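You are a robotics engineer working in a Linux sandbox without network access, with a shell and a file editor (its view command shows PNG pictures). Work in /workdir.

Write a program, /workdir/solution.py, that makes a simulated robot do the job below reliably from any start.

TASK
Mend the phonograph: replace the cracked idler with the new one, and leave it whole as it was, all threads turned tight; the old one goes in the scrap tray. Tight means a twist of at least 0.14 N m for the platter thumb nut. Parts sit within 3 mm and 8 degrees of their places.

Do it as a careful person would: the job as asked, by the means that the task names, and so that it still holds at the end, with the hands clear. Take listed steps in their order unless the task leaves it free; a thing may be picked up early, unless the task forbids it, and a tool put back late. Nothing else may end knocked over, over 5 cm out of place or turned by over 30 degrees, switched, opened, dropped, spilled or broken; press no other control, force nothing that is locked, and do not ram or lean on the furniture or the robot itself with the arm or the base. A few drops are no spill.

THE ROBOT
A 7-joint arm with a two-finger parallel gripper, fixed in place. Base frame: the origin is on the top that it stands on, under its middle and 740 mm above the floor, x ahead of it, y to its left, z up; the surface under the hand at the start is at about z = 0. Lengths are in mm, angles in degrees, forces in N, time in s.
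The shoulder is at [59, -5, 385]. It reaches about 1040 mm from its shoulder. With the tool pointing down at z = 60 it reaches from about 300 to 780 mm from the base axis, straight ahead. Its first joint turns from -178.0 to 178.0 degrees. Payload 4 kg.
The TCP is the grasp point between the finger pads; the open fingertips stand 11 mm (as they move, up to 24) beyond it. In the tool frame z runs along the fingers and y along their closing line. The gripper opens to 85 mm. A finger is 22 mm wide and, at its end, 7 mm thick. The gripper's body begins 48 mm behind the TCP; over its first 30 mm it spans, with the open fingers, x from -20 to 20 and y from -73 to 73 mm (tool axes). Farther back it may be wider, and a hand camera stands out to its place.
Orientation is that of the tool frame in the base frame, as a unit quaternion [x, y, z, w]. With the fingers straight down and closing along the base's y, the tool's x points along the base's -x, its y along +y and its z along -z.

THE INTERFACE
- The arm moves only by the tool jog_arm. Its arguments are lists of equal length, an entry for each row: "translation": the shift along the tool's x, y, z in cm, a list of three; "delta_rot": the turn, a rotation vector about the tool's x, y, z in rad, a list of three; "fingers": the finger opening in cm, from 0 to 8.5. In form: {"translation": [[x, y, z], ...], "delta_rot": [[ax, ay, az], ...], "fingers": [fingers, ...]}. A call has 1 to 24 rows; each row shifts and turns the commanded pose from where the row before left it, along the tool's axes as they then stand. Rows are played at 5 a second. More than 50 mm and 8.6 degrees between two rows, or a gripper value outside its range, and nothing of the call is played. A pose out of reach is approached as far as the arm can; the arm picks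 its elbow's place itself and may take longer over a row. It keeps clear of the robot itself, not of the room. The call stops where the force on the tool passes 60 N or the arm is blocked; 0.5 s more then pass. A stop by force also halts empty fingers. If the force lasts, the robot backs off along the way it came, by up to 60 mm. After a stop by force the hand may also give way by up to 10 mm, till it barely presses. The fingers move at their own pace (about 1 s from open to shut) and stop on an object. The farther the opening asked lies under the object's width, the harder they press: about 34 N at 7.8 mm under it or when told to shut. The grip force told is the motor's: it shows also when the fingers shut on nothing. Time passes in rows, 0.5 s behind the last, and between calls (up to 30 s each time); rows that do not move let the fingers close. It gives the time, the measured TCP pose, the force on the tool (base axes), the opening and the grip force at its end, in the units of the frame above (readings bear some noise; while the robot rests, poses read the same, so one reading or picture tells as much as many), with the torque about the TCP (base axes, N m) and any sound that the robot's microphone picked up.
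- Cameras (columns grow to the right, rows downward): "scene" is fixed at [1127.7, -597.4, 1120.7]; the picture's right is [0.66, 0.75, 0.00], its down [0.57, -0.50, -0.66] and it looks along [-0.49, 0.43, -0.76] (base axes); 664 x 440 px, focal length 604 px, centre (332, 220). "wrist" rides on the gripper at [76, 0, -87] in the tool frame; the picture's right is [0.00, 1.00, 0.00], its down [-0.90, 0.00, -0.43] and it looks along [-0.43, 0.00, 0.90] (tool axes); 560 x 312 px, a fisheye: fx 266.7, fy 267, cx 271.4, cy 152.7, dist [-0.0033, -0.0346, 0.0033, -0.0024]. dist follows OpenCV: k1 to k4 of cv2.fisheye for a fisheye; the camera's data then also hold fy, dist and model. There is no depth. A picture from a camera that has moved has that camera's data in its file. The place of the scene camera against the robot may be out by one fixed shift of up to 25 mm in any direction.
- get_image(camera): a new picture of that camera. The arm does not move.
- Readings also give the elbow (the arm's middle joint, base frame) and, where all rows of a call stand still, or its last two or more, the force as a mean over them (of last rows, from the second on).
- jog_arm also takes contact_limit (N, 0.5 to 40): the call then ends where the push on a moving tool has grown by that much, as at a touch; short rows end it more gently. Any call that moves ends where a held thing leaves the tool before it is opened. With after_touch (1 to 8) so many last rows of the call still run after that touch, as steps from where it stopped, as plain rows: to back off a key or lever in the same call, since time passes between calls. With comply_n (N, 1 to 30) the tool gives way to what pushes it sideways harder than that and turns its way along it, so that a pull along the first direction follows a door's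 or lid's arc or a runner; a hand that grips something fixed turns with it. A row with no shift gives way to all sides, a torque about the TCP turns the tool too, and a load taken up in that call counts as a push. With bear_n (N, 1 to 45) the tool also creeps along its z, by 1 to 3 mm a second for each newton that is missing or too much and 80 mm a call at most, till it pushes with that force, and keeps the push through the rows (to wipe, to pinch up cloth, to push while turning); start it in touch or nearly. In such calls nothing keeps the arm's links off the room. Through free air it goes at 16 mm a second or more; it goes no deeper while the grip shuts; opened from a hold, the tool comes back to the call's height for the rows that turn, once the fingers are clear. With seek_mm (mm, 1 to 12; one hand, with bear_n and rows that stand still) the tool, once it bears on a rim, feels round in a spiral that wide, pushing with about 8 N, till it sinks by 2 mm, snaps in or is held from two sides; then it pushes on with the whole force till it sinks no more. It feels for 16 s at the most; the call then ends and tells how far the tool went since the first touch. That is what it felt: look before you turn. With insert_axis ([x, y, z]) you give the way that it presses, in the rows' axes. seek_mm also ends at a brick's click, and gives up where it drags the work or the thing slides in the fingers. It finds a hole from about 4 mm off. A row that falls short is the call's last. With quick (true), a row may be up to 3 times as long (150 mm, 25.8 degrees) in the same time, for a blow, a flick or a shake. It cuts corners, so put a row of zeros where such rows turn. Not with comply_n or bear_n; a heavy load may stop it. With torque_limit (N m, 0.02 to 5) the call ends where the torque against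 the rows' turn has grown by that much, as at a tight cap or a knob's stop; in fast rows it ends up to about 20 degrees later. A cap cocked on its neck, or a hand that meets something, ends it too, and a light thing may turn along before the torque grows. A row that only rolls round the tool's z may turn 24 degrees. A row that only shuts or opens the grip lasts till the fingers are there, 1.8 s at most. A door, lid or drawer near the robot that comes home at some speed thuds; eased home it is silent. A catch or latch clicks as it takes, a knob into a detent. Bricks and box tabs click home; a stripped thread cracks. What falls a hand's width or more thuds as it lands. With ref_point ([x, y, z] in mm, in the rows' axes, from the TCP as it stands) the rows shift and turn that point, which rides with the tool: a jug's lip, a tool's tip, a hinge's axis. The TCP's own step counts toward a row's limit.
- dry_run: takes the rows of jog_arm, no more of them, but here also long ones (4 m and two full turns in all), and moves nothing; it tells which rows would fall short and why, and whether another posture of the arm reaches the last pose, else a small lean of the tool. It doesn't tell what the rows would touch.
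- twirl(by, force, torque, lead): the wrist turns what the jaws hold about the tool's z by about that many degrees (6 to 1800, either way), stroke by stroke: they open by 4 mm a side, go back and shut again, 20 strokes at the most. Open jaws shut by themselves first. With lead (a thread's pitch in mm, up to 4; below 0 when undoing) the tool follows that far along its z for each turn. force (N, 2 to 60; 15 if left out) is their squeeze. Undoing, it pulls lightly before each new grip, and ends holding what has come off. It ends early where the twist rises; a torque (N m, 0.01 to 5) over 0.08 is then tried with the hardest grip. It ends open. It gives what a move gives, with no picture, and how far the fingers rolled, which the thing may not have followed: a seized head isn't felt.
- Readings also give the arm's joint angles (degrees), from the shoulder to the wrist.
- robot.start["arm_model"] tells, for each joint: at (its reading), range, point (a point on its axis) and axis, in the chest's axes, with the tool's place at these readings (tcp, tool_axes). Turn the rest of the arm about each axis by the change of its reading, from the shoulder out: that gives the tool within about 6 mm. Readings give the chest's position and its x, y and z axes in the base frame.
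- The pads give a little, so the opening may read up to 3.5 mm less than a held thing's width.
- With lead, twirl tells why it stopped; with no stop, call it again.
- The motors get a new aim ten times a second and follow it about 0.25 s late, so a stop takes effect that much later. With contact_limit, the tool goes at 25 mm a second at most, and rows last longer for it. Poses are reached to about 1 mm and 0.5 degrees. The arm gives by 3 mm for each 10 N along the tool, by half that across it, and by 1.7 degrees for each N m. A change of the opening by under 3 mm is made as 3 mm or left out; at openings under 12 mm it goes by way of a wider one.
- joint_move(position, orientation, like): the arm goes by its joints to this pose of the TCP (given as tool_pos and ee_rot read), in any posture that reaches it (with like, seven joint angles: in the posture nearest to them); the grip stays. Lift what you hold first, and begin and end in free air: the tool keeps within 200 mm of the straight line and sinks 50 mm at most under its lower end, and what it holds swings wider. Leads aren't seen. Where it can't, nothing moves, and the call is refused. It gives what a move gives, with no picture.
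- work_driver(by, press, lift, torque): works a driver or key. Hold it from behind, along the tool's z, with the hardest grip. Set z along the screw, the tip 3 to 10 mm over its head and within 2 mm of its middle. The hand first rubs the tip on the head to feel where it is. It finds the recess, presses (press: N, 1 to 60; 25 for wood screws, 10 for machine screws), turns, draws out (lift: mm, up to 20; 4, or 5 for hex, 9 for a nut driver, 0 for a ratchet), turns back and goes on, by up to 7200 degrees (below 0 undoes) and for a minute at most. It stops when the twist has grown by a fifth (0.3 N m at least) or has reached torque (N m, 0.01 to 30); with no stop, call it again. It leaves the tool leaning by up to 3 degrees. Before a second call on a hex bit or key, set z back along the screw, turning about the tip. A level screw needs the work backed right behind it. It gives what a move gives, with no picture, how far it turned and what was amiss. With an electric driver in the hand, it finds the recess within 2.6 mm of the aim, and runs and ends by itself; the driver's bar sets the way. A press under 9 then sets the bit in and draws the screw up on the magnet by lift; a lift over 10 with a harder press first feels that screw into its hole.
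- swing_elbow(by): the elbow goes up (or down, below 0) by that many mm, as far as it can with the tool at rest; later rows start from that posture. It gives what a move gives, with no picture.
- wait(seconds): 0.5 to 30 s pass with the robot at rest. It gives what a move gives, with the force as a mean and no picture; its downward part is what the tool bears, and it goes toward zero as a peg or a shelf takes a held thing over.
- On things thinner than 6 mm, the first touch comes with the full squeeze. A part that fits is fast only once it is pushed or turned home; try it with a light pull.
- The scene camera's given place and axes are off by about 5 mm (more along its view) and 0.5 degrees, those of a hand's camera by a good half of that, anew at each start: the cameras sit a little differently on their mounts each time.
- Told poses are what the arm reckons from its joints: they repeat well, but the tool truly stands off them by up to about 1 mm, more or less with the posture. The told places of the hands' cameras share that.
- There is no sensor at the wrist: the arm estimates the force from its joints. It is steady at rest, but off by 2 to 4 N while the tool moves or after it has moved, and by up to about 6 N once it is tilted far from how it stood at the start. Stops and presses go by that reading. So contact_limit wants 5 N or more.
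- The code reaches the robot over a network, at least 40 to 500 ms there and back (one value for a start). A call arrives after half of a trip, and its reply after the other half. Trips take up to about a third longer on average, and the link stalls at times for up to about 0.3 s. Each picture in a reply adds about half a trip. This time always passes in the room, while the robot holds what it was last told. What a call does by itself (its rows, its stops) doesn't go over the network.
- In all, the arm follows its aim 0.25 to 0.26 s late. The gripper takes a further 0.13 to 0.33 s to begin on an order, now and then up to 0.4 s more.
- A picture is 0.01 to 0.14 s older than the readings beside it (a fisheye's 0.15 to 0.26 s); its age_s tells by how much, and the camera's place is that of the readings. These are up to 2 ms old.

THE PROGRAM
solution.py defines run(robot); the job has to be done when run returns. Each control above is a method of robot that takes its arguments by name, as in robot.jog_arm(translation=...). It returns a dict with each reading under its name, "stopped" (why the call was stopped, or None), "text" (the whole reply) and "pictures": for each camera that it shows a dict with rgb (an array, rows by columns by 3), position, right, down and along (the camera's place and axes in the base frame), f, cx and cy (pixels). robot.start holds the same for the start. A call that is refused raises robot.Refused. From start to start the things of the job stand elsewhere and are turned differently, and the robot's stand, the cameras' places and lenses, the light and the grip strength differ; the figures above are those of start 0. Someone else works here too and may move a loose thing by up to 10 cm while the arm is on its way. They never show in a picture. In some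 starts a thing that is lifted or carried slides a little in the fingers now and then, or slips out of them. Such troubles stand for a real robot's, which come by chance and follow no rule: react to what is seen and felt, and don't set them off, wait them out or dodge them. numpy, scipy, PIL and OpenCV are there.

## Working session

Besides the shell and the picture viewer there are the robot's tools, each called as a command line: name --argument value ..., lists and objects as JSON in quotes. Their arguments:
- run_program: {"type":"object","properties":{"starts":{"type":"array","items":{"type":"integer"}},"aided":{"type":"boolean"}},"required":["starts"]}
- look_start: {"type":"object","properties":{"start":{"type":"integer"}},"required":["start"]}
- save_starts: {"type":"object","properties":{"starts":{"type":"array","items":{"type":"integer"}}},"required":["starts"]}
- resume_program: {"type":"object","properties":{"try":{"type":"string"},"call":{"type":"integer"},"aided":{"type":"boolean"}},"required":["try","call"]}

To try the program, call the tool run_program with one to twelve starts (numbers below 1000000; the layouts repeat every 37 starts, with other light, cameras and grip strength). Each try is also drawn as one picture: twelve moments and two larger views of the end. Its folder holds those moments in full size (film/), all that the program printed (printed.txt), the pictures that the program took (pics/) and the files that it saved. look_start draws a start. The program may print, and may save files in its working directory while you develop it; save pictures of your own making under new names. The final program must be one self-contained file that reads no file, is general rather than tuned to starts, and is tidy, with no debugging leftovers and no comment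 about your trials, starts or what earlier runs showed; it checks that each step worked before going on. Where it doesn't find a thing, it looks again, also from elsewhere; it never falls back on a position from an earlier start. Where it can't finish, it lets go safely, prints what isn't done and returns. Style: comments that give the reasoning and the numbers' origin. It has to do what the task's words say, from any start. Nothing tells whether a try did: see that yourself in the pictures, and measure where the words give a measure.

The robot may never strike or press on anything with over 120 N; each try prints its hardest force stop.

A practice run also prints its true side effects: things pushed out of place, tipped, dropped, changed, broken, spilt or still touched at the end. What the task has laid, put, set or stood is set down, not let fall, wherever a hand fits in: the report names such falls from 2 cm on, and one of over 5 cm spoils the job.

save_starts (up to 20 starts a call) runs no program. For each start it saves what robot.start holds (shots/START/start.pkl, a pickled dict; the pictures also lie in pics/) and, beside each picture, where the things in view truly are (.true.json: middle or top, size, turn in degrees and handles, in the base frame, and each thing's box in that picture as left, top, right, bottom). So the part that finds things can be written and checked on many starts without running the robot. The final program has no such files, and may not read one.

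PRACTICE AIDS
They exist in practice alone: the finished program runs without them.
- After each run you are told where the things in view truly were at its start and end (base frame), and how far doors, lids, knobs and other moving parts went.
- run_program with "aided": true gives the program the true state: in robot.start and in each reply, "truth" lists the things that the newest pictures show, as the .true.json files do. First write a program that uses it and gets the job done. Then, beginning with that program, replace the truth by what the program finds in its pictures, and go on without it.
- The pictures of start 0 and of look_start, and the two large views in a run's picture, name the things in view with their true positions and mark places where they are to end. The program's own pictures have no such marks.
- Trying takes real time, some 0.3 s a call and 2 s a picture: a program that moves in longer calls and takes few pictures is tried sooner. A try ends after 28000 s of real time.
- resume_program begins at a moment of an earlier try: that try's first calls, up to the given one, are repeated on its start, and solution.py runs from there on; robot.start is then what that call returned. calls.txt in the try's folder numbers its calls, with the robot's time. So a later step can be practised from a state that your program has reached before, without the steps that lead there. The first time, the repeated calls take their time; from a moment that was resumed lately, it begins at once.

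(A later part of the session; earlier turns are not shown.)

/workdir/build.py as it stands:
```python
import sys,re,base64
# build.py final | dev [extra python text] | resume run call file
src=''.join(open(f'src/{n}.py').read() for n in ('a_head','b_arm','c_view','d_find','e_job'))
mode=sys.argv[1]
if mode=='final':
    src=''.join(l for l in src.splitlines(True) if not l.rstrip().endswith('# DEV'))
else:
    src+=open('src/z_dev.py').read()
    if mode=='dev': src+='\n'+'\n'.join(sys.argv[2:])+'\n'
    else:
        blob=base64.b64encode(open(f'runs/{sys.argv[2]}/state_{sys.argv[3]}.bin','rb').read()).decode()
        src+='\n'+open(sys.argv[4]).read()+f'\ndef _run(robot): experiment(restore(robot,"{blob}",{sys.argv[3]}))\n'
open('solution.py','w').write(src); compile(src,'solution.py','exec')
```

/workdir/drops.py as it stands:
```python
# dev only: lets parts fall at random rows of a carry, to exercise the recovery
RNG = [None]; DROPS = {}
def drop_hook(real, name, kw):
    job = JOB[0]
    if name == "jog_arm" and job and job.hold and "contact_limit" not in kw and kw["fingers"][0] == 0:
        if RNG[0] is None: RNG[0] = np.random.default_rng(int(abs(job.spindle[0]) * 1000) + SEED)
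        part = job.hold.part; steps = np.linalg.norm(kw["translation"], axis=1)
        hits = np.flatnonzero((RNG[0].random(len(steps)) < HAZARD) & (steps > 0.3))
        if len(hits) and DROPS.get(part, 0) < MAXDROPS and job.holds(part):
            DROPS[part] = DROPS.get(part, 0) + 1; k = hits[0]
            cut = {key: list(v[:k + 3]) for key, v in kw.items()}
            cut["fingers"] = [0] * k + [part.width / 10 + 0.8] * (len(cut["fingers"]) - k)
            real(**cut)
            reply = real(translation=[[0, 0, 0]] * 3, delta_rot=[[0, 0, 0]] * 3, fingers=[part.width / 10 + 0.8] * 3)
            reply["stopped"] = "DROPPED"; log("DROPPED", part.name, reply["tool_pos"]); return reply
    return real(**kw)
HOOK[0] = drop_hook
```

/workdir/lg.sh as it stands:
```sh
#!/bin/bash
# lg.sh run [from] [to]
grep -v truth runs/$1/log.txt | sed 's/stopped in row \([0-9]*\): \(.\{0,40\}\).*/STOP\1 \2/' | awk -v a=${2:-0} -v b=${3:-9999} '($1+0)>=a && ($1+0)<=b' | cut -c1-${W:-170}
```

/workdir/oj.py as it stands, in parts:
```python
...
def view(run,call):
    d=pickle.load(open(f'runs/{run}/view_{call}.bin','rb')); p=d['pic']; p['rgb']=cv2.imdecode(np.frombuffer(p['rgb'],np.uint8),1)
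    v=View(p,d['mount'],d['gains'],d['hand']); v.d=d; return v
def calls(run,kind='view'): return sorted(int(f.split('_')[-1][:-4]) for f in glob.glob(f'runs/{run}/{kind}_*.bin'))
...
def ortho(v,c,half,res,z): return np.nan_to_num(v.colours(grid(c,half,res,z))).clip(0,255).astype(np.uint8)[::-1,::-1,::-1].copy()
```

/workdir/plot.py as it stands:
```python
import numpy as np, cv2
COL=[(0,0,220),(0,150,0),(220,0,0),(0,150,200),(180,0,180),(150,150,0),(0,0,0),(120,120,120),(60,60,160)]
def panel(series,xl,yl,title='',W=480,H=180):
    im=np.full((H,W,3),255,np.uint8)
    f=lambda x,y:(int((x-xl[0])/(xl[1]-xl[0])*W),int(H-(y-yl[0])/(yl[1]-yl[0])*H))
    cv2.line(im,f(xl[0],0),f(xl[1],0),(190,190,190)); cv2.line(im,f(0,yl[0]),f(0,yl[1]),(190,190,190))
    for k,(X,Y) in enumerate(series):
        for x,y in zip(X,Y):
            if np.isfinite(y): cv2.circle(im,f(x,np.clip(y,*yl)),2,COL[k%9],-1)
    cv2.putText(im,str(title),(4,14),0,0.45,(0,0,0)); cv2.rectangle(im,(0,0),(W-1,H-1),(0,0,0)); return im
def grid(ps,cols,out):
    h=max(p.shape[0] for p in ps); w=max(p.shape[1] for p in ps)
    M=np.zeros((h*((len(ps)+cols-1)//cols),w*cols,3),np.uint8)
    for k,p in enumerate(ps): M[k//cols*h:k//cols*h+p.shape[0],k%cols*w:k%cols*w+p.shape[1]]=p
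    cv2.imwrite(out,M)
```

View /workdir/runs/039_start23/film.png

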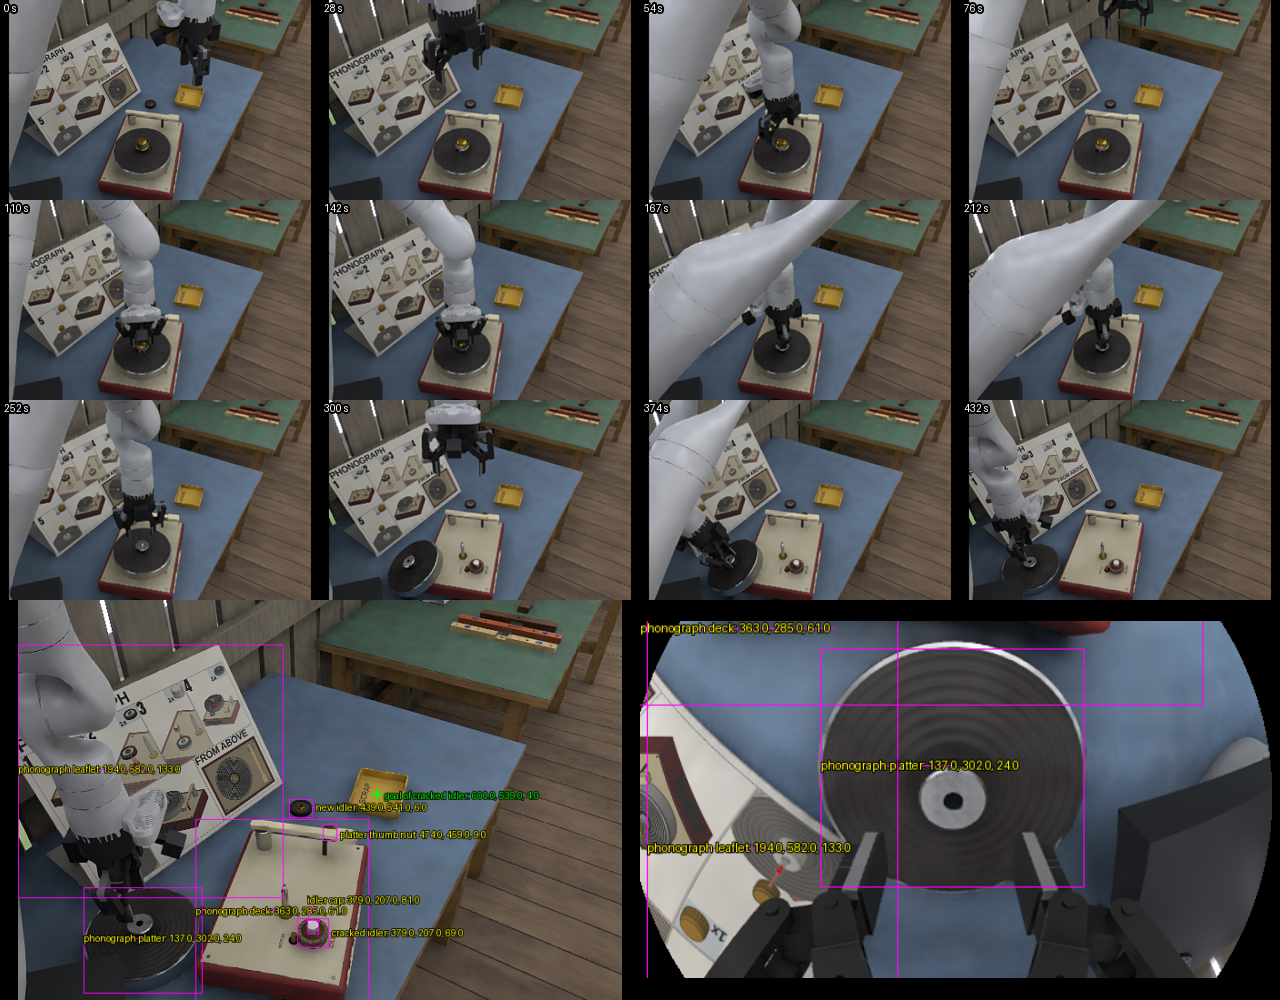

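```bash
cd /workdir && sed -i 's/reply\["stopped"\] = "DROPPED"/reply["stopped"] = "DR"/' drops.py && python build.py dev "SEED=2; HAZARD=0.025; MAXDROPS=1" "$(cat drops.py)" 'print=lambda *a: None if "DR" in str(a) else __import__("builtins").print(str(a)[:110])'
```

```text
(no output)
```

run_program --starts '[24,25,26,27,29,31,32,34,35,36,17,20]' --aided true

```text
start 24: the program ran to its end; ended at 736 s after 354 calls; force stops 0; side effects: none; picture: runs/040_start24/film.png
truly, at the start (base frame, mm): phonograph deck middle [463.0, -9.0, 61.0], turned 25.0 degrees; new idler middle [685.0, -215.0, 6.0], turned -117.0 degrees; phonograph platter middle [436.0, -22.0, 87.0], turned 25.0 degrees; platter thumb nut middle [436.0, -22.0, 120.0], turned 25.0 degrees; scrap tray top [711.0, 10.0, 4.0], turned -101.0 degrees; scrap tray middle [711.0, 10.0, 11.0], turned -101.0 degrees
truly, at the end (base frame, mm): phonograph deck middle [463.0, -9.0, 61.0], turned 25.0 degrees; new idler middle [687.0, -215.0, 6.0], turned -116.0 degrees; phonograph platter middle [436.0, -22.0, 87.0], turned 25.0 degrees; platter thumb nut middle [645.0, -178.0, 9.0], turned -5.0 degrees; scrap tray top [711.0, 10.0, 4.0], turned -101.0 degrees; scrap tray middle [711.0, 10.0, 11.0], turned -101.0 degrees; phonograph leaflet middle [546.0, 282.0, 133.0], turned 1.0 degrees
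('Trouble:', Trouble('the thumb nut is not to be seen'))
('Trouble:', Trouble('the thumb nut is not to be seen'))
('Trouble:', Trouble('the thumb nut is not to be seen'))
('Trouble:', Trouble('the thumb nut is not to be seen'))
('Trouble:', Trouble('the thumb nut is not to be seen'))
('Trouble:', Trouble('the thumb nut is not to be seen'))
('Trouble:', Trouble('the thumb nut is not to be seen'))
('Not done: take off the thumb nut, take off the platter, find the cracked idler, take off the cap, scrap the

start 25: the program ran to its end; ended at 933 s after 421 calls; force stops 0; side effects: none; picture: runs/040_start25/film.png
truly, at the start (base frame, mm): phonograph deck middle [397.0, 23.0, 61.0], turned -28.0 degrees; new idler middle [665.0, -98.0, 6.0], turned 30.0 degrees; phonograph platter middle [370.0, 37.0, 87.0], turned -28.0 degrees; platter thumb nut middle [370.0, 37.0, 120.0], turned -28.0 degrees; scrap tray top [710.0, 75.0, 4.0], turned 14.0 degrees
truly, at the end (base frame, mm): phonograph deck middle [397.0, 23.0, 61.0], turned -28.0 degrees; phonograph platter middle [370.0, 37.0, 87.0], turned -19.0 degrees; platter thumb nut middle [370.0, 37.0, 120.0], turned 82.0 degrees; cracked idler middle [713.0, 74.0, 10.0], turned 105.0 degrees; scrap tray top [711.0, 75.0, 4.0], turned 14.0 degrees; phonograph leaflet middle [525.0, 341.0, 133.0], turned 9.0 degrees; scrap tray middle [711.0, 75.0, 11.0], turned 14.0 degrees
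('Trouble:', Trouble('the thumb nut slid in the fingers'))
('The phonograph is mended.',)

start 26: the program ran to its end; ended at 1027 s after 558 calls; force stops 0; side effects: none; picture: runs/040_start26/film.png
truly, at the start (base frame, mm): phonograph deck middle [305.0, -268.0, 61.0], turned -24.0 degrees; new idler middle [382.0, -525.0, 6.0], turned 169.0 degrees; phonograph platter middle [277.0, -256.0, 87.0], turned -24.0 degrees; platter thumb nut middle [277.0, -256.0, 120.0], turned -24.0 degrees; scrap tray top [528.0, -416.0, 4.0], turned -13.0 degrees; phonograph leaflet middle [544.0, -90.0, 133.0], turned -43.0 degrees; scrap tray middle [528.0, -416.0, 11.0], turned -13.0 degrees
truly, at the end (base frame, mm): phonograph deck middle [305.0, -268.0, 61.0], turned -24.0 degrees; phonograph platter middle [278.0, -256.0, 87.0], turned 54.0 degrees; platter thumb nut middle [277.0, -256.0, 120.0], turned -136.0 degrees; cracked idler middle [541.0, -419.0, 10.0], turned 89.0 degrees; scrap tray top [528.0, -416.0, 4.0], turned -13.0 degrees; phonograph leaflet middle [544.0, -90.0, 133.0], turned -43.0 degrees; scrap tray middle [528.0, -416.0, 11.0], turned -13.0 degrees
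('The phonograph is mended.',)

start 27: the program ran to its end; ended at 722 s after 391 calls; force stops 0; side effects: none; picture: runs/040_start27/film.png
truly, at the start (base frame, mm): phonograph deck middle [447.0, 2.0, 61.0], turned 0.0 degrees; new idler middle [698.0, -129.0, 6.0], turned -26.0 degrees; phonograph platter middle [417.0, 2.0, 87.0], turned 0.0 degrees; platter thumb nut middle [417.0, 2.0, 120.0], turned 0.0 degrees; scrap tray top [784.0, -10.0, 4.0], turned -159.0 degrees; phonograph leaflet middle [643.0, 254.0, 133.0], turned 1.0 degrees; scrap tray middle [784.0, -10.0, 11.0], turned -159.0 degrees
truly, at the end (base frame, mm): phonograph deck middle [447.0, 2.0, 61.0], turned 0.0 degrees; phonograph platter middle [417.0, 2.0, 87.0], turned 1.0 degrees; platter thumb nut middle [417.0, 2.0, 120.0], turned 133.0 degrees; cracked idler middle [784.0, -9.0, 10.0], turned 117.0 degrees; scrap tray top [784.0, -10.0, 4.0], turned -159.0 degrees; phonograph leaflet middle [643.0, 254.0, 133.0], turned 1.0 degrees; scrap tray middle [784.0, -10.0, 11.0], turned -159.0 degrees
('The phonograph is mended.',)

start 29: the program ran to its end; ended at 999 s after 512 calls; force stops 0; side effects: none; picture: runs/040_start29/film.png
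truly, at the start (base frame, mm): phonograph deck middle [350.0, 218.0, 61.0], turned -1.0 degrees; new idler middle [656.0, 338.0, 6.0], turned 108.0 degrees; phonograph platter middle [320.0, 218.0, 87.0], turned -1.0 degrees; platter thumb nut middle [320.0, 218.0, 120.0], turned -1.0 degrees; scrap tray top [517.0, 464.0, 4.0], turned 49.0 degrees
truly, at the end (base frame, mm): phonograph deck middle [350.0, 218.0, 61.0], turned -1.0 degrees; phonograph platter middle [320.0, 218.0, 87.0], turned 2.0 degrees; platter thumb nut middle [320.0, 218.0, 120.0], turned 74.0 degrees; cracked idler middle [538.0, 449.0, 10.0], turned 33.0 degrees; scrap tray top [536.0, 448.0, 4.0], turned 48.0 degrees; phonograph leaflet middle [242.0, 547.0, 133.0], turned 50.0 degrees; scrap tray middle [536.0, 448.0, 11.0], turned 48.0 degrees
('Trouble:', Trouble('the cracked idler slipped out of the fingers'))
('Trouble:', Trouble('the cracked idler slipped out of the fingers'))
('Trouble:', Trouble('the cracked idler slipped out of the fingers'))
('Trouble:', Trouble('the cracked idler slipped out of the fingers'))
('Trouble:', Trouble('the new idler slipped out of the fingers'))
('The phonograph is mended.',)

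start 31: the program ran to its end; ended at 1008 s after 534 calls; force stops 0; side effects: none; picture: runs/040_start31/film.png
truly, at the start (base frame, mm): phonograph deck middle [407.0, 62.0, 61.0], turned -5.0 degrees; new idler middle [396.0, -97.0, 6.0], turned -106.0 degrees; phonograph platter middle [377.0, 65.0, 87.0], turned -5.0 degrees; platter thumb nut middle [377.0, 65.0, 120.0], turned -5.0 degrees; scrap tray top [663.0, -44.0, 4.0], turned 106.0 degrees
truly, at the end (base frame, mm): phonograph deck middle [407.0, 63.0, 61.0], turned -5.0 degrees; phonograph platter middle [377.0, 65.0, 87.0], turned -5.0 degrees; platter thumb nut middle [377.0, 65.0, 120.0], turned 130.0 degrees; cracked idler middle [666.0, -44.0, 10.0], turned 111.0 degrees; scrap tray top [664.0, -44.0, 4.0], turned 105.0 degrees; phonograph leaflet middle [503.0, 346.0, 133.0], turned 4.0 degrees; scrap tray middle [664.0, -44.0, 11.0], turned 105.0 degrees
('Trouble:', Trouble('the thumb nut slipped out of the fingers'))
('The phonograph is mended.',)

start 32: the program ran to its end; ended at 910 s after 447 calls; force stops 1, the hardest at 60 N; side effects: none; picture: runs/040_start32/film.png
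truly, at the start (base frame, mm): phonograph deck middle [284.0, 315.0, 61.0], turned 64.0 degrees; new idler middle [480.0, 546.0, 6.0], turned -58.0 degrees; phonograph platter middle [271.0, 288.0, 87.0], turned 64.0 degrees; platter thumb nut middle [271.0, 288.0, 120.0], turned 64.0 degrees; scrap tray top [613.0, 605.0, 4.0], turned 164.0 degrees
truly, at the end (base frame, mm): phonograph deck middle [284.0, 315.0, 61.0], turned 64.0 degrees; new idler middle [480.0, 546.0, 6.0], turned -58.0 degrees; phonograph platter middle [531.0, 432.0, 24.0], turned 97.0 degrees; idler cap middle [470.0, 290.0, 6.0], turned 123.0 degrees; platter thumb nut middle [385.0, 508.0, 9.0], turned 5.0 degrees; cracked idler middle [405.0, 456.0, 6.0], turned 169.0 degrees; scrap tray top [613.0, 605.0, 4.0], turned 164.0 degrees; scrap tray middle [613.0, 605.0, 11.0], turned 164.0 degrees; phonograph leaflet middle [125.0, 613.0, 133.0], turned 41.0 degrees
('Trouble:', Trouble('the fingers met something on their way to the cracked idler'))
('Trouble:', Trouble('the fingers met something on their way to the cracked idler'))
('Trouble:', Trouble('the fingers met something on their way to the cracked idler'))
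('Trouble:', Trouble('the fingers met something on their way to the cracked idler'))
('Trouble:', Trouble('the fingers met something on their way to the cracked idler'))
('Trouble:', Trouble('the fingers met something on their way to the cracked idler'))
('Trouble:', Trouble('the fingers met something on their way to the cracked idler'))
('Not done: scrap the cracked idler, fit the new idler, fit the cap, fit the platter, start the thumb nut, tig

start 34: the program ran to its end; ended at 989 s after 515 calls; force stops 0; side effects: none; picture: runs/040_start34/film.png
truly, at the start (base frame, mm): phonograph deck middle [260.0, -337.0, 61.0], turned -82.0 degrees; new idler middle [369.0, -644.0, 6.0], turned 40.0 degrees; phonograph platter middle [256.0, -307.0, 87.0], turned -82.0 degrees; platter thumb nut middle [256.0, -307.0, 120.0], turned -82.0 degrees; scrap tray top [480.0, -530.0, 4.0], turned -118.0 degrees
truly, at the end (base frame, mm): phonograph deck middle [260.0, -338.0, 61.0], turned -82.0 degrees; phonograph platter middle [256.0, -308.0, 87.0], turned -17.0 degrees; platter thumb nut middle [256.0, -308.0, 120.0], turned -7.0 degrees; cracked idler middle [480.0, -532.0, 10.0], turned -92.0 degrees; scrap tray top [480.0, -531.0, 4.0], turned -118.0 degrees; scrap tray middle [480.0, -531.0, 11.0], turned -118.0 degrees; phonograph leaflet middle [659.0, -269.0, 133.0], turned -45.0 degrees
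('The phonograph is mended.',)

start 35: the program ran to its end; ended at 832 s after 422 calls; force stops 0; side effects: none; picture: runs/040_start35/film.png
truly, at the start (base frame, mm): phonograph deck middle [460.0, 35.0, 61.0], turned -7.0 degrees; new idler middle [862.0, -75.0, 6.0], turned 157.0 degrees; phonograph platter middle [431.0, 39.0, 87.0], turned -7.0 degrees; platter thumb nut middle [431.0, 39.0, 120.0], turned -7.0 degrees; scrap tray top [732.0, 13.0, 4.0], turned 99.0 degrees; phonograph leaflet middle [608.0, 318.0, 133.0], turned -3.0 degrees
truly, at the end (base frame, mm): phonograph deck middle [460.0, 36.0, 61.0], turned -7.0 degrees; phonograph platter middle [431.0, 39.0, 87.0], turned -5.0 degrees; platter thumb nut middle [431.0, 39.0, 120.0], turned 61.0 degrees; cracked idler middle [733.0, 12.0, 10.0], turned 75.0 degrees; scrap tray top [732.0, 13.0, 4.0], turned 99.0 degrees; phonograph leaflet middle [608.0, 318.0, 133.0], turned -3.0 degrees; scrap tray middle [732.0, 13.0, 11.0], turned 99.0 degrees
('The phonograph is mended.',)

start 36: the program ran to its end; ended at 989 s after 504 calls; force stops 0; side effects: none; picture: runs/040_start36/film.png
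truly, at the start (base frame, mm): phonograph deck middle [383.0, -69.0, 61.0], turned 14.0 degrees; new idler middle [463.0, -252.0, 6.0], turned 132.0 degrees; phonograph platter middle [354.0, -76.0, 87.0], turned 14.0 degrees; platter thumb nut middle [354.0, -76.0, 120.0], turned 14.0 degrees; scrap tray top [660.0, -145.0, 4.0], turned 37.0 degrees; scrap tray middle [660.0, -145.0, 11.0], turned 37.0 degrees
truly, at the end (base frame, mm): phonograph deck middle [384.0, -70.0, 61.0], turned 14.0 degrees; phonograph platter middle [355.0, -77.0, 87.0], turned 13.0 degrees; platter thumb nut middle [355.0, -77.0, 120.0], turned 4.0 degrees; cracked idler middle [661.0, -145.0, 10.0], turned 102.0 degrees; scrap tray top [660.0, -145.0, 4.0], turned 37.0 degrees; phonograph leaflet middle [415.0, 231.0, 133.0], turned -11.0 degrees; scrap tray middle [660.0, -145.0, 11.0], turned 37.0 degrees
('The phonograph is mended.',)

start 17: the program ran to its end; ended at 1139 s after 616 calls; force stops 0; side effects: none; picture: runs/040_start17/film.png
truly, at the start (base frame, mm): phonograph deck middle [404.0, -69.0, 61.0], turned 38.0 degrees; new idler middle [674.0, -83.0, 6.0], turned 66.0 degrees; phonograph platter middle [380.0, -87.0, 87.0], turned 38.0 degrees; platter thumb nut middle [380.0, -87.0, 120.0], turned 38.0 degrees; scrap tray top [814.0, -108.0, 4.0], turned 10.0 degrees; phonograph leaflet middle [520.0, 232.0, 133.0], turned 0.0 degrees
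truly, at the end (base frame, mm): phonograph deck middle [404.0, -68.0, 61.0], turned 39.0 degrees; new idler middle [501.0, -147.0, 22.0], turned 69.0 degrees; phonograph platter middle [582.0, -191.0, 24.0], turned 90.0 degrees; idler cap middle [467.0, -249.0, 6.0], turned -84.0 degrees; platter thumb nut middle [619.0, -10.0, 9.0], turned -72.0 degrees; cracked idler middle [817.0, -109.0, 10.0], turned 43.0 degrees; scrap tray top [815.0, -108.0, 4.0], turned 10.0 degrees; scrap tray middle [815.0, -108.0, 11.0], turned 10.0 degrees; phonograph leaflet middle [520.0, 232.0, 133.0], turned 0.0 degrees
('Trouble:', Trouble('the new idler slipped out of the fingers'))
('Trouble:', Trouble('the new idler slipped out of the fingers'))
('Trouble:', Trouble('a move fell short: stopped in row 5: the held thing left the tool; the commanded pose is
('Trouble:', Trouble('the new idler slipped out of the fingers'))
('Trouble:', Trouble('the new idler slipped out of the fingers'))
('Trouble:', Trouble('the new idler slipped out of the fingers'))
('Trouble:', Trouble('a move fell short: stopped in row 5: the held thing left the tool; the commanded pose is
('Not done: fit the new idler, fit the cap, fit the platter, start the thumb nut, tighten the thumb nut',)

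start 20: the program ran to its end; ended at 646 s after 352 calls; force stops 1, the hardest at 66 N; side effects: none; picture: runs/040_start20/film.png
truly, at the start (base frame, mm): phonograph deck middle [472.0, 64.0, 61.0], turned -13.0 degrees; new idler middle [685.0, 97.0, 6.0], turned -16.0 degrees; phonograph platter middle [443.0, 70.0, 87.0], turned -13.0 degrees; platter thumb nut middle [443.0, 70.0, 120.0], turned -13.0 degrees; scrap tray top [868.0, 49.0, 4.0], turned 50.0 degrees; phonograph leaflet middle [439.0, 371.0, 133.0], turned 7.0 degrees; scrap tray middle [868.0, 49.0, 11.0], turned 50.0 degrees
truly, at the end (base frame, mm): phonograph deck middle [472.0, 64.0, 61.0], turned -13.0 degrees; new idler middle [685.0, 97.0, 6.0], turned -16.0 degrees; phonograph platter middle [740.0, 216.0, 24.0], turned -6.0 degrees; idler cap middle [481.0, 28.0, 64.0], turned 88.0 degrees; platter thumb nut middle [679.0, 8.0, 9.0], turned -78.0 degrees; cracked idler middle [400.0, 32.0, 69.0], turned -13.0 degrees; scrap tray top [868.0, 49.0, 4.0], turned 50.0 degrees
('Trouble:', Trouble('a move fell short: out of reach'))
('Trouble:', Trouble('a move fell short: out of reach'))
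('Trouble:', Trouble('a move fell short: out of reach'))
('Trouble:', Trouble('a move fell short: stopped in row 12: the force on the tool passed its limit at 66 N (th
('Trouble:', Trouble('the cap slipped out of the fingers'))
('Trouble:', Trouble('a move fell short: out of reach'))
('Trouble:', Trouble('the arm does not get into its plain posture'))
('Not done: take off the cap, scrap the cracked idler, fit the new idler, fit the cap, fit the platter, start
```

```bash
cd /workdir && n=$(grep "DROPPED" runs/040_start32/log.txt | awk '{print $1}' | tr '\n' ' '); echo $n; W=210 ./lg.sh 040_start32 200 300 | grep -v "best\|marks" | head -32; grep "60 N" runs/040_start32/trace.txt | cut -c1-200
```

```text
110 242
202 lower cracked idler [404.93, 454.77, -0.5] [-1.9, 0.2, 2.4] 43.5 STOP12 the force on the tool changed by as much
206 measure cracked idler [405.11, 455.56, 0.0] 0.98 last [404.93, 454.77, 0.0] tcp [405.0, 454.7, 78.8] [43.5, 58.7, -17.3, 78.4, 20.4, 46.1, -14.5]
208 grip cracked idler [405.7, 456.0, 23.9] 43.5 [-1.3, 0.4, 1.4] 36.0
212 lower cracked idler [404.95, 455.25, 0.2] [-2.6, -0.3, 1.7] 43.5 STOP11 the force on the tool changed by as much
216 measure cracked idler [405.02, 455.38, 0.0] 0.94 last [404.95, 455.25, 0.0] tcp [391.2, 437.0, 78.1] [50.6, 49.6, -2.9, 107.3, 29.1, 3.7, -27.9]
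217 TROUBLE the fingers met something on their way to the cracked idler
217 == trouble t= 471.7
233 found cracked idler 2.54 [405.5, 455.5, 0.0] [0.0, 0.0, 1.0]
238 salvage cracked idler [405.5, 455.5, 0.0] [0.0, 0.0, 1.0] 0.0 0 0.0 short 1.1 43.5
242 DROPPED cracked idler [405.0, 454.8, 48.7]
242 TROUBLE a move fell short: DR
242 == trouble t= 521.0
258 found cracked idler 2.6 [405.5, 455.5, 0.0] [0.0, 0.0, 1.0]
263 salvage cracked idler [405.5, 455.5, 0.0] [0.0, 0.0, 1.0] 0.0 0 0.0 short 0.4 43.5
267 lower cracked idler [405.42, 455.46, 0.4] [-0.8, -0.4, 1.8] 43.5 STOP13 the force on the tool changed by as much
271 measure cracked idler [405.98, 455.97, 0.0] 0.91 last [405.42, 455.46, 0.0] tcp [405.1, 455.3, 79.5] [44.4, 58.3, -15.6, 78.5, 18.8, 45.7, -13.4]
273 grip cracked idler [406.1, 456.6, 23.8] 43.5 [0.0, 0.1, 1.6] 36.3
277 lower cracked idler [404.72, 455.55, 0.1] [-0.2, -1.1, 3.7] 43.5 STOP12 the force on the tool changed by as much
281 measure cracked idler [404.97, 455.5, 0.0] 0.94 last [404.72, 455.55, 0.0] tcp [391.0, 437.4, 78.6] [51.2, 49.5, -2.4, 107.3, 27.1, 3.7, -26.0]
282 TROUBLE the fingers met something on their way to the cracked idler
282 == trouble t= 597.7
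298 found cracked idler 2.46 [405.5, 455.5, 0.0] [0.0, 0.0, 1.0]
217 jog_arm t=471.7 p=[397.5, 445.5, 51.0] j=[50.8, 53.7, -2.5, 104.3, 28.9, 3.1, -27.6] e=[277.9, 258.9, 634.0] f=[-0.5, 1.7, 2.5] m=[-0.38, 0.15, 0.03] w=60.5 g=0.2 stopped in row 8: the force on th
```

```bash
cd /workdir && W=210 ./lg.sh 040_start24 95 140 | head -20; echo; W=210 ./lg.sh 040_start20 170 360 | grep -v "best\|marks\|strain\|==" | head -30
```

```text
 97 DROPPED thumb nut [633.5, -128.8, 107.5]
 97 TROUBLE a move fell short: DR
 97 == trouble t= 232.1
113 marks thumb nut 0.84 [645.0, -178.75, 0.0] 0.11 [407.0, -122.75, 58.0] 0.08 [492.75, 47.0, 95.0] 0.0 [267.0, -478.0, 111.0]
113 best thumb nut 0.61 [643.45, -174.3, 0.0]
124 marks thumb nut 0.72 [641.85, -176.35, 0.0] 0.18 [430.1, 73.9, 58.0] 0.14 [347.85, -24.1, 95.0] 0.0 [-171.9, -640.1, 111.0]
124 best thumb nut 0.41 [638.95, -174.3, 0.0]
135 marks thumb nut 0.76 [645.28, -172.14, 0.0] 0.24 [337.28, 13.36, 58.0] 0.36 [368.78, 11.61, 95.0] 0.01 [419.53, -25.14, 111.0]
135 best thumb nut 0.43 [664.45, -30.3, 0.0]
135 found thumb nut 0 None [0.0, 0.0, 1.0]
135 TROUBLE the thumb nut is not to be seen
135 == trouble t= 304.2

198 found cap 1.38 [680.5, 428.1, 0.0] [0.0, 0.0, 1.0]
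200 TROUBLE a move fell short: out of reach
227 found cap 1.74 [680.5, 428.1, 0.0] [0.0, 0.0, 1.0]
229 TROUBLE a move fell short: out of reach
267 found cap 1.3 [680.5, 426.6, 0.0] [0.0, 0.0, 1.0]
269 TROUBLE a move fell short: out of reach
296 found cap 1.78 [118.0, 536.1, 0.0] [0.0, 0.0, 1.0]
299 STOPPED jog_arm STOP12 the force on the tool passed its limit a
299 TROUBLE a move fell short: STOP12 the force on the tool passed its limit a
326 found cap 1.43 [119.5, 536.1, 0.0] [0.0, 0.0, 1.0]
333 salvage cap [119.5, 536.1, 0.0] [0.0, 0.0, 1.0] 0.0 45 45.0 short 11.36 0.0
333 TROUBLE the cap slipped out of the fingers
340 TROUBLE a move fell short: out of reach
349 TROUBLE the arm does not get into its plain posture
```

```bash
cd /workdir && W=210 ./lg.sh 040_start20 170 230 | grep  "marks\|DROP"; grep -c . runs/040_start32/trace.txt; grep -n "passed its limit\|f=\[.*[3-6][0-9]\.[0-9]\]" runs/040_start32/trace.txt | cut -c1-220 | head -5; cat > lk1.py <<'EOF'
from oj import *
ims=[]
for r,k,c in (('040_start24',113,(645,-178,14)),('040_start20',198,(481,28,69)),('040_start20',198,(680,428,10))):
    ks=[j for j in calls(r) if k-10<=j<=k+1][-5:] if c[2]!=69 else [j for j in calls(r) if k-21<=j<=k-10][-5:]
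    print(r,ks,[view(r,j).position.round() for j in ks])
    for j in ks: ims.append(ortho(view(r,j),np.array(c,float),60,0.5,c[2]))
rows=[np.hstack(ims[i:i+5]) for i in range(0,15,5)]
cv2.imwrite('v/lk1.png',np.vstack(rows))
EOF
python lk1.py
```

```text
176 marks cap 0.43 [249.0, 250.5, 0.0] 0.36 [763.5, 186.0, 32.0] 0.54 [372.0, 141.0, 58.0] 0.24 [408.0, 31.5, 75.0]
187 marks cap 1.38 [680.5, 428.1, 0.0] 0.38 [742.0, 261.6, 32.0] 0.13 [416.5, 77.1, 58.0] 1.19 [401.5, 32.1, 75.0]
198 marks cap 0.55 [703.7, 540.16, 0.0] 0.17 [768.2, 235.66, 32.0] 0.35 [613.7, 123.16, 58.0] 0.07 [379.7, 18.16, 75.0]
216 marks cap 0.39 [676.0, 298.5, 0.0] 0.51 [767.5, 238.5, 32.0] 0.39 [617.5, 126.0, 58.0] 0.15 [394.0, 51.0, 75.0]
227 marks cap 1.74 [680.5, 428.1, 0.0] 0.42 [763.0, 192.6, 32.0] 0.18 [416.5, 75.6, 58.0] 1.69 [401.5, 32.1, 75.0]
342
171:217 jog_arm t=471.7 p=[397.5, 445.5, 51.0] j=[50.8, 53.7, -2.5, 104.3, 28.9, 3.1, -27.6] e=[277.9, 258.9, 634.0] f=[-0.5, 1.7, 2.5] m=[-0.38, 0.15, 0.03] w=60.5 g=0.2 stopped in row 8: the force on the tool passed it
040_start24 [105, 107, 109, 111, 113] [array([583., -51., 314.]), array([675., -43., 315.]), array([ 712., -128.,  315.]), array([ 642., -188.,  315.]), array([ 562., -141.,  315.])]
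040_start20 [179, 181, 183, 185, 187] [array([368.,  92., 464.]), array([451., 126., 464.]), array([508.,  58., 464.]), array([460., -19., 464.]), array([373.,   3., 465.])]
040_start20 [190, 192, 194, 196, 198] [array([589.,  88., 464.]), array([680.,  75., 465.]), array([718., 156., 464.]), array([653., 219., 464.]), array([574., 176., 464.])]
```

View /workdir/v/lk1.png

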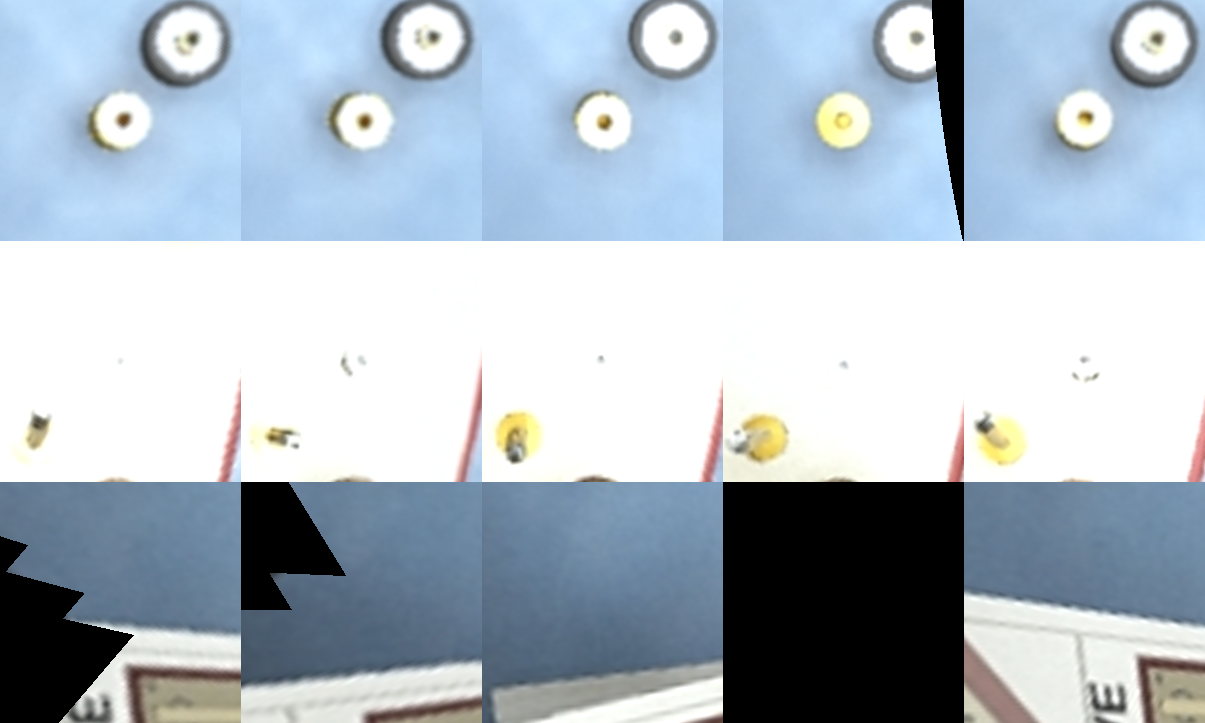

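```bash
cd /workdir && W=190 ./lg.sh 040_start17 330 620 | grep  "DROPPED\|found\|salvage" | head -20; echo; W=190 ./lg.sh 040_start29 170 440 | grep  "DROPPED\|found\|salvage\|lower"; grep "truth" runs/040_start29/log.txt | awk '$1>200 && $1<420' | grep -o "^[0-9]*\|'cracked', 'idler'\], [^)]*\|'new', 'idler'\], [^)]*" | paste -s | sed 's/\t\([0-9]\)/\n\1/g' | awk '{k=$0; sub(/^[0-9]+/,"",k); if (k!=p) print; p=k}' | cut -c1-150 | head -20;  W=190 ./lg.sh 040_start31 90 540 | grep  "DROPPED\|found\|salvage\|TROU" | head
```

```text
338 found new idler 1 [491.61, -143.1, 0.0] [0.0, 0.0, 1.0]
344 salvage new idler [491.61, -143.1, 0.0] [0.0, 0.0, 1.0] 0.0 4 4.0 short 55.64 0.0
382 found new idler 1 [492.53, -142.16, 0.0] [0.0, 0.0, 1.0]
388 salvage new idler [492.53, -142.16, 0.0] [0.0, 0.0, 1.0] 0.0 12 12.0 short 58.54 0.0
426 found new idler 1 [491.32, -144.77, 0.0] [0.0, 0.0, 1.0]
433 salvage new idler [491.32, -144.77, 0.0] [0.0, 0.0, 1.0] -30.0 -8 -8.0 short 32.87 32.8
472 found new idler 1 [501.9, -150.72, 0.0] [0.0, 0.0, 1.0]
478 salvage new idler [501.9, -150.72, 0.0] [0.0, 0.0, 1.0] 135.0 35 35.0 short 36.91 0.0
516 found new idler 1 [501.37, -148.46, 0.0] [0.0, 0.0, 1.0]
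522 salvage new idler [501.37, -148.46, 0.0] [0.0, 0.0, 1.0] -30.0 -16 -16.0 short 39.92 0.0
560 found new idler 1 [500.66, -150.24, 0.0] [0.0, 0.0, 1.0]
566 salvage new idler [500.66, -150.24, 0.0] [0.0, 0.0, 1.0] 135.0 25 25.0 short 38.53 0.0
604 found new idler 1 [502.25, -149.53, 0.0] [0.0, 0.0, 1.0]
610 salvage new idler [502.25, -149.53, 0.0] [0.0, 0.0, 1.0] -30.0 -4 -4.0 short 32.69 32.5

179 found cracked idler 1.63 [499.75, 470.75, 0.0] [0.0, 0.0, 1.0]
185 salvage cracked idler [499.75, 470.75, 0.0] [0.0, 0.0, 1.0] 30.0 -8 -8.0 short 18.67 0.0
201 found cracked idler 1.6 [514.25, 470.0, 0.0] [0.0, 0.0, 1.0]
207 salvage cracked idler [514.25, 470.0, 0.0] [0.0, 0.0, 1.0] -30.0 -4 -4.0 short 19.86 0.0
223 found cracked idler 1.64 [518.25, 453.5, 0.0] [0.0, 0.0, 1.0]
229 salvage cracked idler [518.25, 453.5, 0.0] [0.0, 0.0, 1.0] 0.0 4 4.0 short 18.34 0.0
245 found cracked idler 1.52 [521.0, 452.75, 0.0] [0.0, 0.0, 1.0]
252 salvage cracked idler [521.0, 452.75, 0.0] [0.0, 0.0, 1.0] 45.0 0 0.0 short 18.9 0.0
268 found cracked idler 1.63 [520.5, 453.25, 0.0] [0.0, 0.0, 1.0]
274 salvage cracked idler [520.5, 453.25, 0.0] [0.0, 0.0, 1.0] 60.0 8 8.0 short 1.58 43.9
278 lower cracked idler [584.35, 365.35, -2.02] [1.1, -1.6, 0.3] 43.9 STOP12 the force on the tool changed by as much
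292 lower cracked idler [537.34, 449.31, 3.2] [0.0, 1.8, -1.1] 43.9 STOP14 the force on the tool changed by as much
305 DROPPED new idler [611.2, 345.3, 49.3]
321 found new idler 3.01 [636.75, 343.5, 0.0] [0.0, 0.0, 1.0]
326 salvage new idler [636.75, 343.5, 0.0] [0.0, 0.0, 1.0] -45.0 0 0.0 short 0.1 0.0
342 found new idler 3.58 [586.25, 372.75, 0.0] [0.0, 0.0, 1.0]
347 salvage new idler [586.25, 372.75, 0.0] [0.0, 0.0, 1.0] 90.0 0 0.0 short -0.0 43.9
352 lower new idler [579.09, 245.77, -0.1] [0.5, 0.8, -1.3] 43.9 STOP12 the force on the tool changed by as much
378 lower new idler [286.49, 170.2, 62.9] [0.3, 0.6, -1.2] 43.7 STOP11 the force on the tool changed by as much
393 lower cap [286.73, 170.79, 76.4] [0.4, 0.7, 0.8] 16.1 STOP6 the force on the tool changed by as much
420 lower platter [320.44, 217.42, 63.21] [0.8, 0.1, -3.6] 37.7 STOP2 the force on the tool changed by as much
435 lower thumb nut [320.3, 217.8, 117.9] [0.6, -0.2, -0.4] 27.6 STOP6 the force on the tool changed by as much
201	'new', 'idler'], [656.0, 338.0, 6.0], 0	'cracked', 'idler'], [513.0, 470.0, 10.0], 180
208	'new', 'idler'], [656.0, 338.0, 6.0], 0	'cracked', 'idler'], [520.0, 449.0, 10.0], 180
215	'new', 'idler'], [656.0, 338.0, 6.0], 0	'cracked', 'idler'], [519.0, 454.0, 10.0], 180
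230	'new', 'idler'], [656.0, 338.0, 6.0], 0	'cracked', 'idler'], [520.0, 454.0, 10.0], 180
282	'new', 'idler'], [656.0, 338.0, 6.0], 0	'cracked', 'idler'], [584.0, 367.0, 6.0], 180
285	'new', 'idler'], [656.0, 338.0, 6.0], 0	'cracked', 'idler'], [584.0, 367.0, 6.0], 179
288	'new', 'idler'], [656.0, 338.0, 6.0], 0	'cracked', 'idler'], [486.0, 446.0, 56.0], 179
290	'new', 'idler'], [656.0, 338.0, 6.0], 0	'cracked', 'idler'], [500.0, 454.0, 57.0], 180
296	'new', 'idler'], [656.0, 338.0, 6.0], 0	'cracked', 'idler'], [539.0, 449.0, 10.0], 180
302	'new', 'idler'], [655.0, 339.0, 6.0], 0	'cracked', 'idler'], [539.0, 449.0, 10.0], 180
306	'new', 'idler'], [636.0, 343.0, 6.0], 0	'cracked', 'idler'], [539.0, 449.0, 10.0], 180
327	'new', 'idler'], [586.0, 374.0, 6.0], 0	'cracked', 'idler'], [539.0, 449.0, 10.0], 180
357	'new', 'idler'], [579.0, 245.0, 6.0], 0	'cracked', 'idler'], [539.0, 449.0, 10.0], 180
376	'new', 'idler'], [287.0, 171.0, 103.0], 0
382	'new', 'idler'], [287.0, 171.0, 69.0], 0	'cracked', 'idler'], [539.0, 449.0, 10.0], 180
407	'new', 'idler'], [287.0, 171.0, 69.0], 0
410	'new', 'idler'], [287.0, 171.0, 69.0], 0	'cracked', 'idler'], [539.0, 449.0, 10.0], 180
417	'new', 'idler'], [287.0, 171.0, 69.0], 0	'cracked', 'idler'], [538.0, 449.0, 10.0], 180
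132 DROPPED cap [340.5, 20.7, 117.9]
132 TROUBLE a move fell short: DR
148 found cap 9.21 [339.5, 19.5, 75.0] [0.0, 0.0, 1.0]
153 salvage cap [339.5, 19.5, 75.0] [0.0, 0.0, 1.0] 75.0 0 0.0 short -0.2 16.0
183 DROPPED cracked idler [339.5, 19.5, 118.6]
183 TROUBLE a move fell short: DR
199 found cracked idler 2.21 [340.0, 17.75, 63.0] [0.0, 0.0, 1.0]
205 salvage cracked idler [340.0, 17.75, 63.0] [0.0, 0.0, 1.0] -90.0 0 0.0 short -0.7 43.5
295 DROPPED thumb nut [553.2, 81.8, 152.0]
295 TROUBLE a move fell short: DR
```

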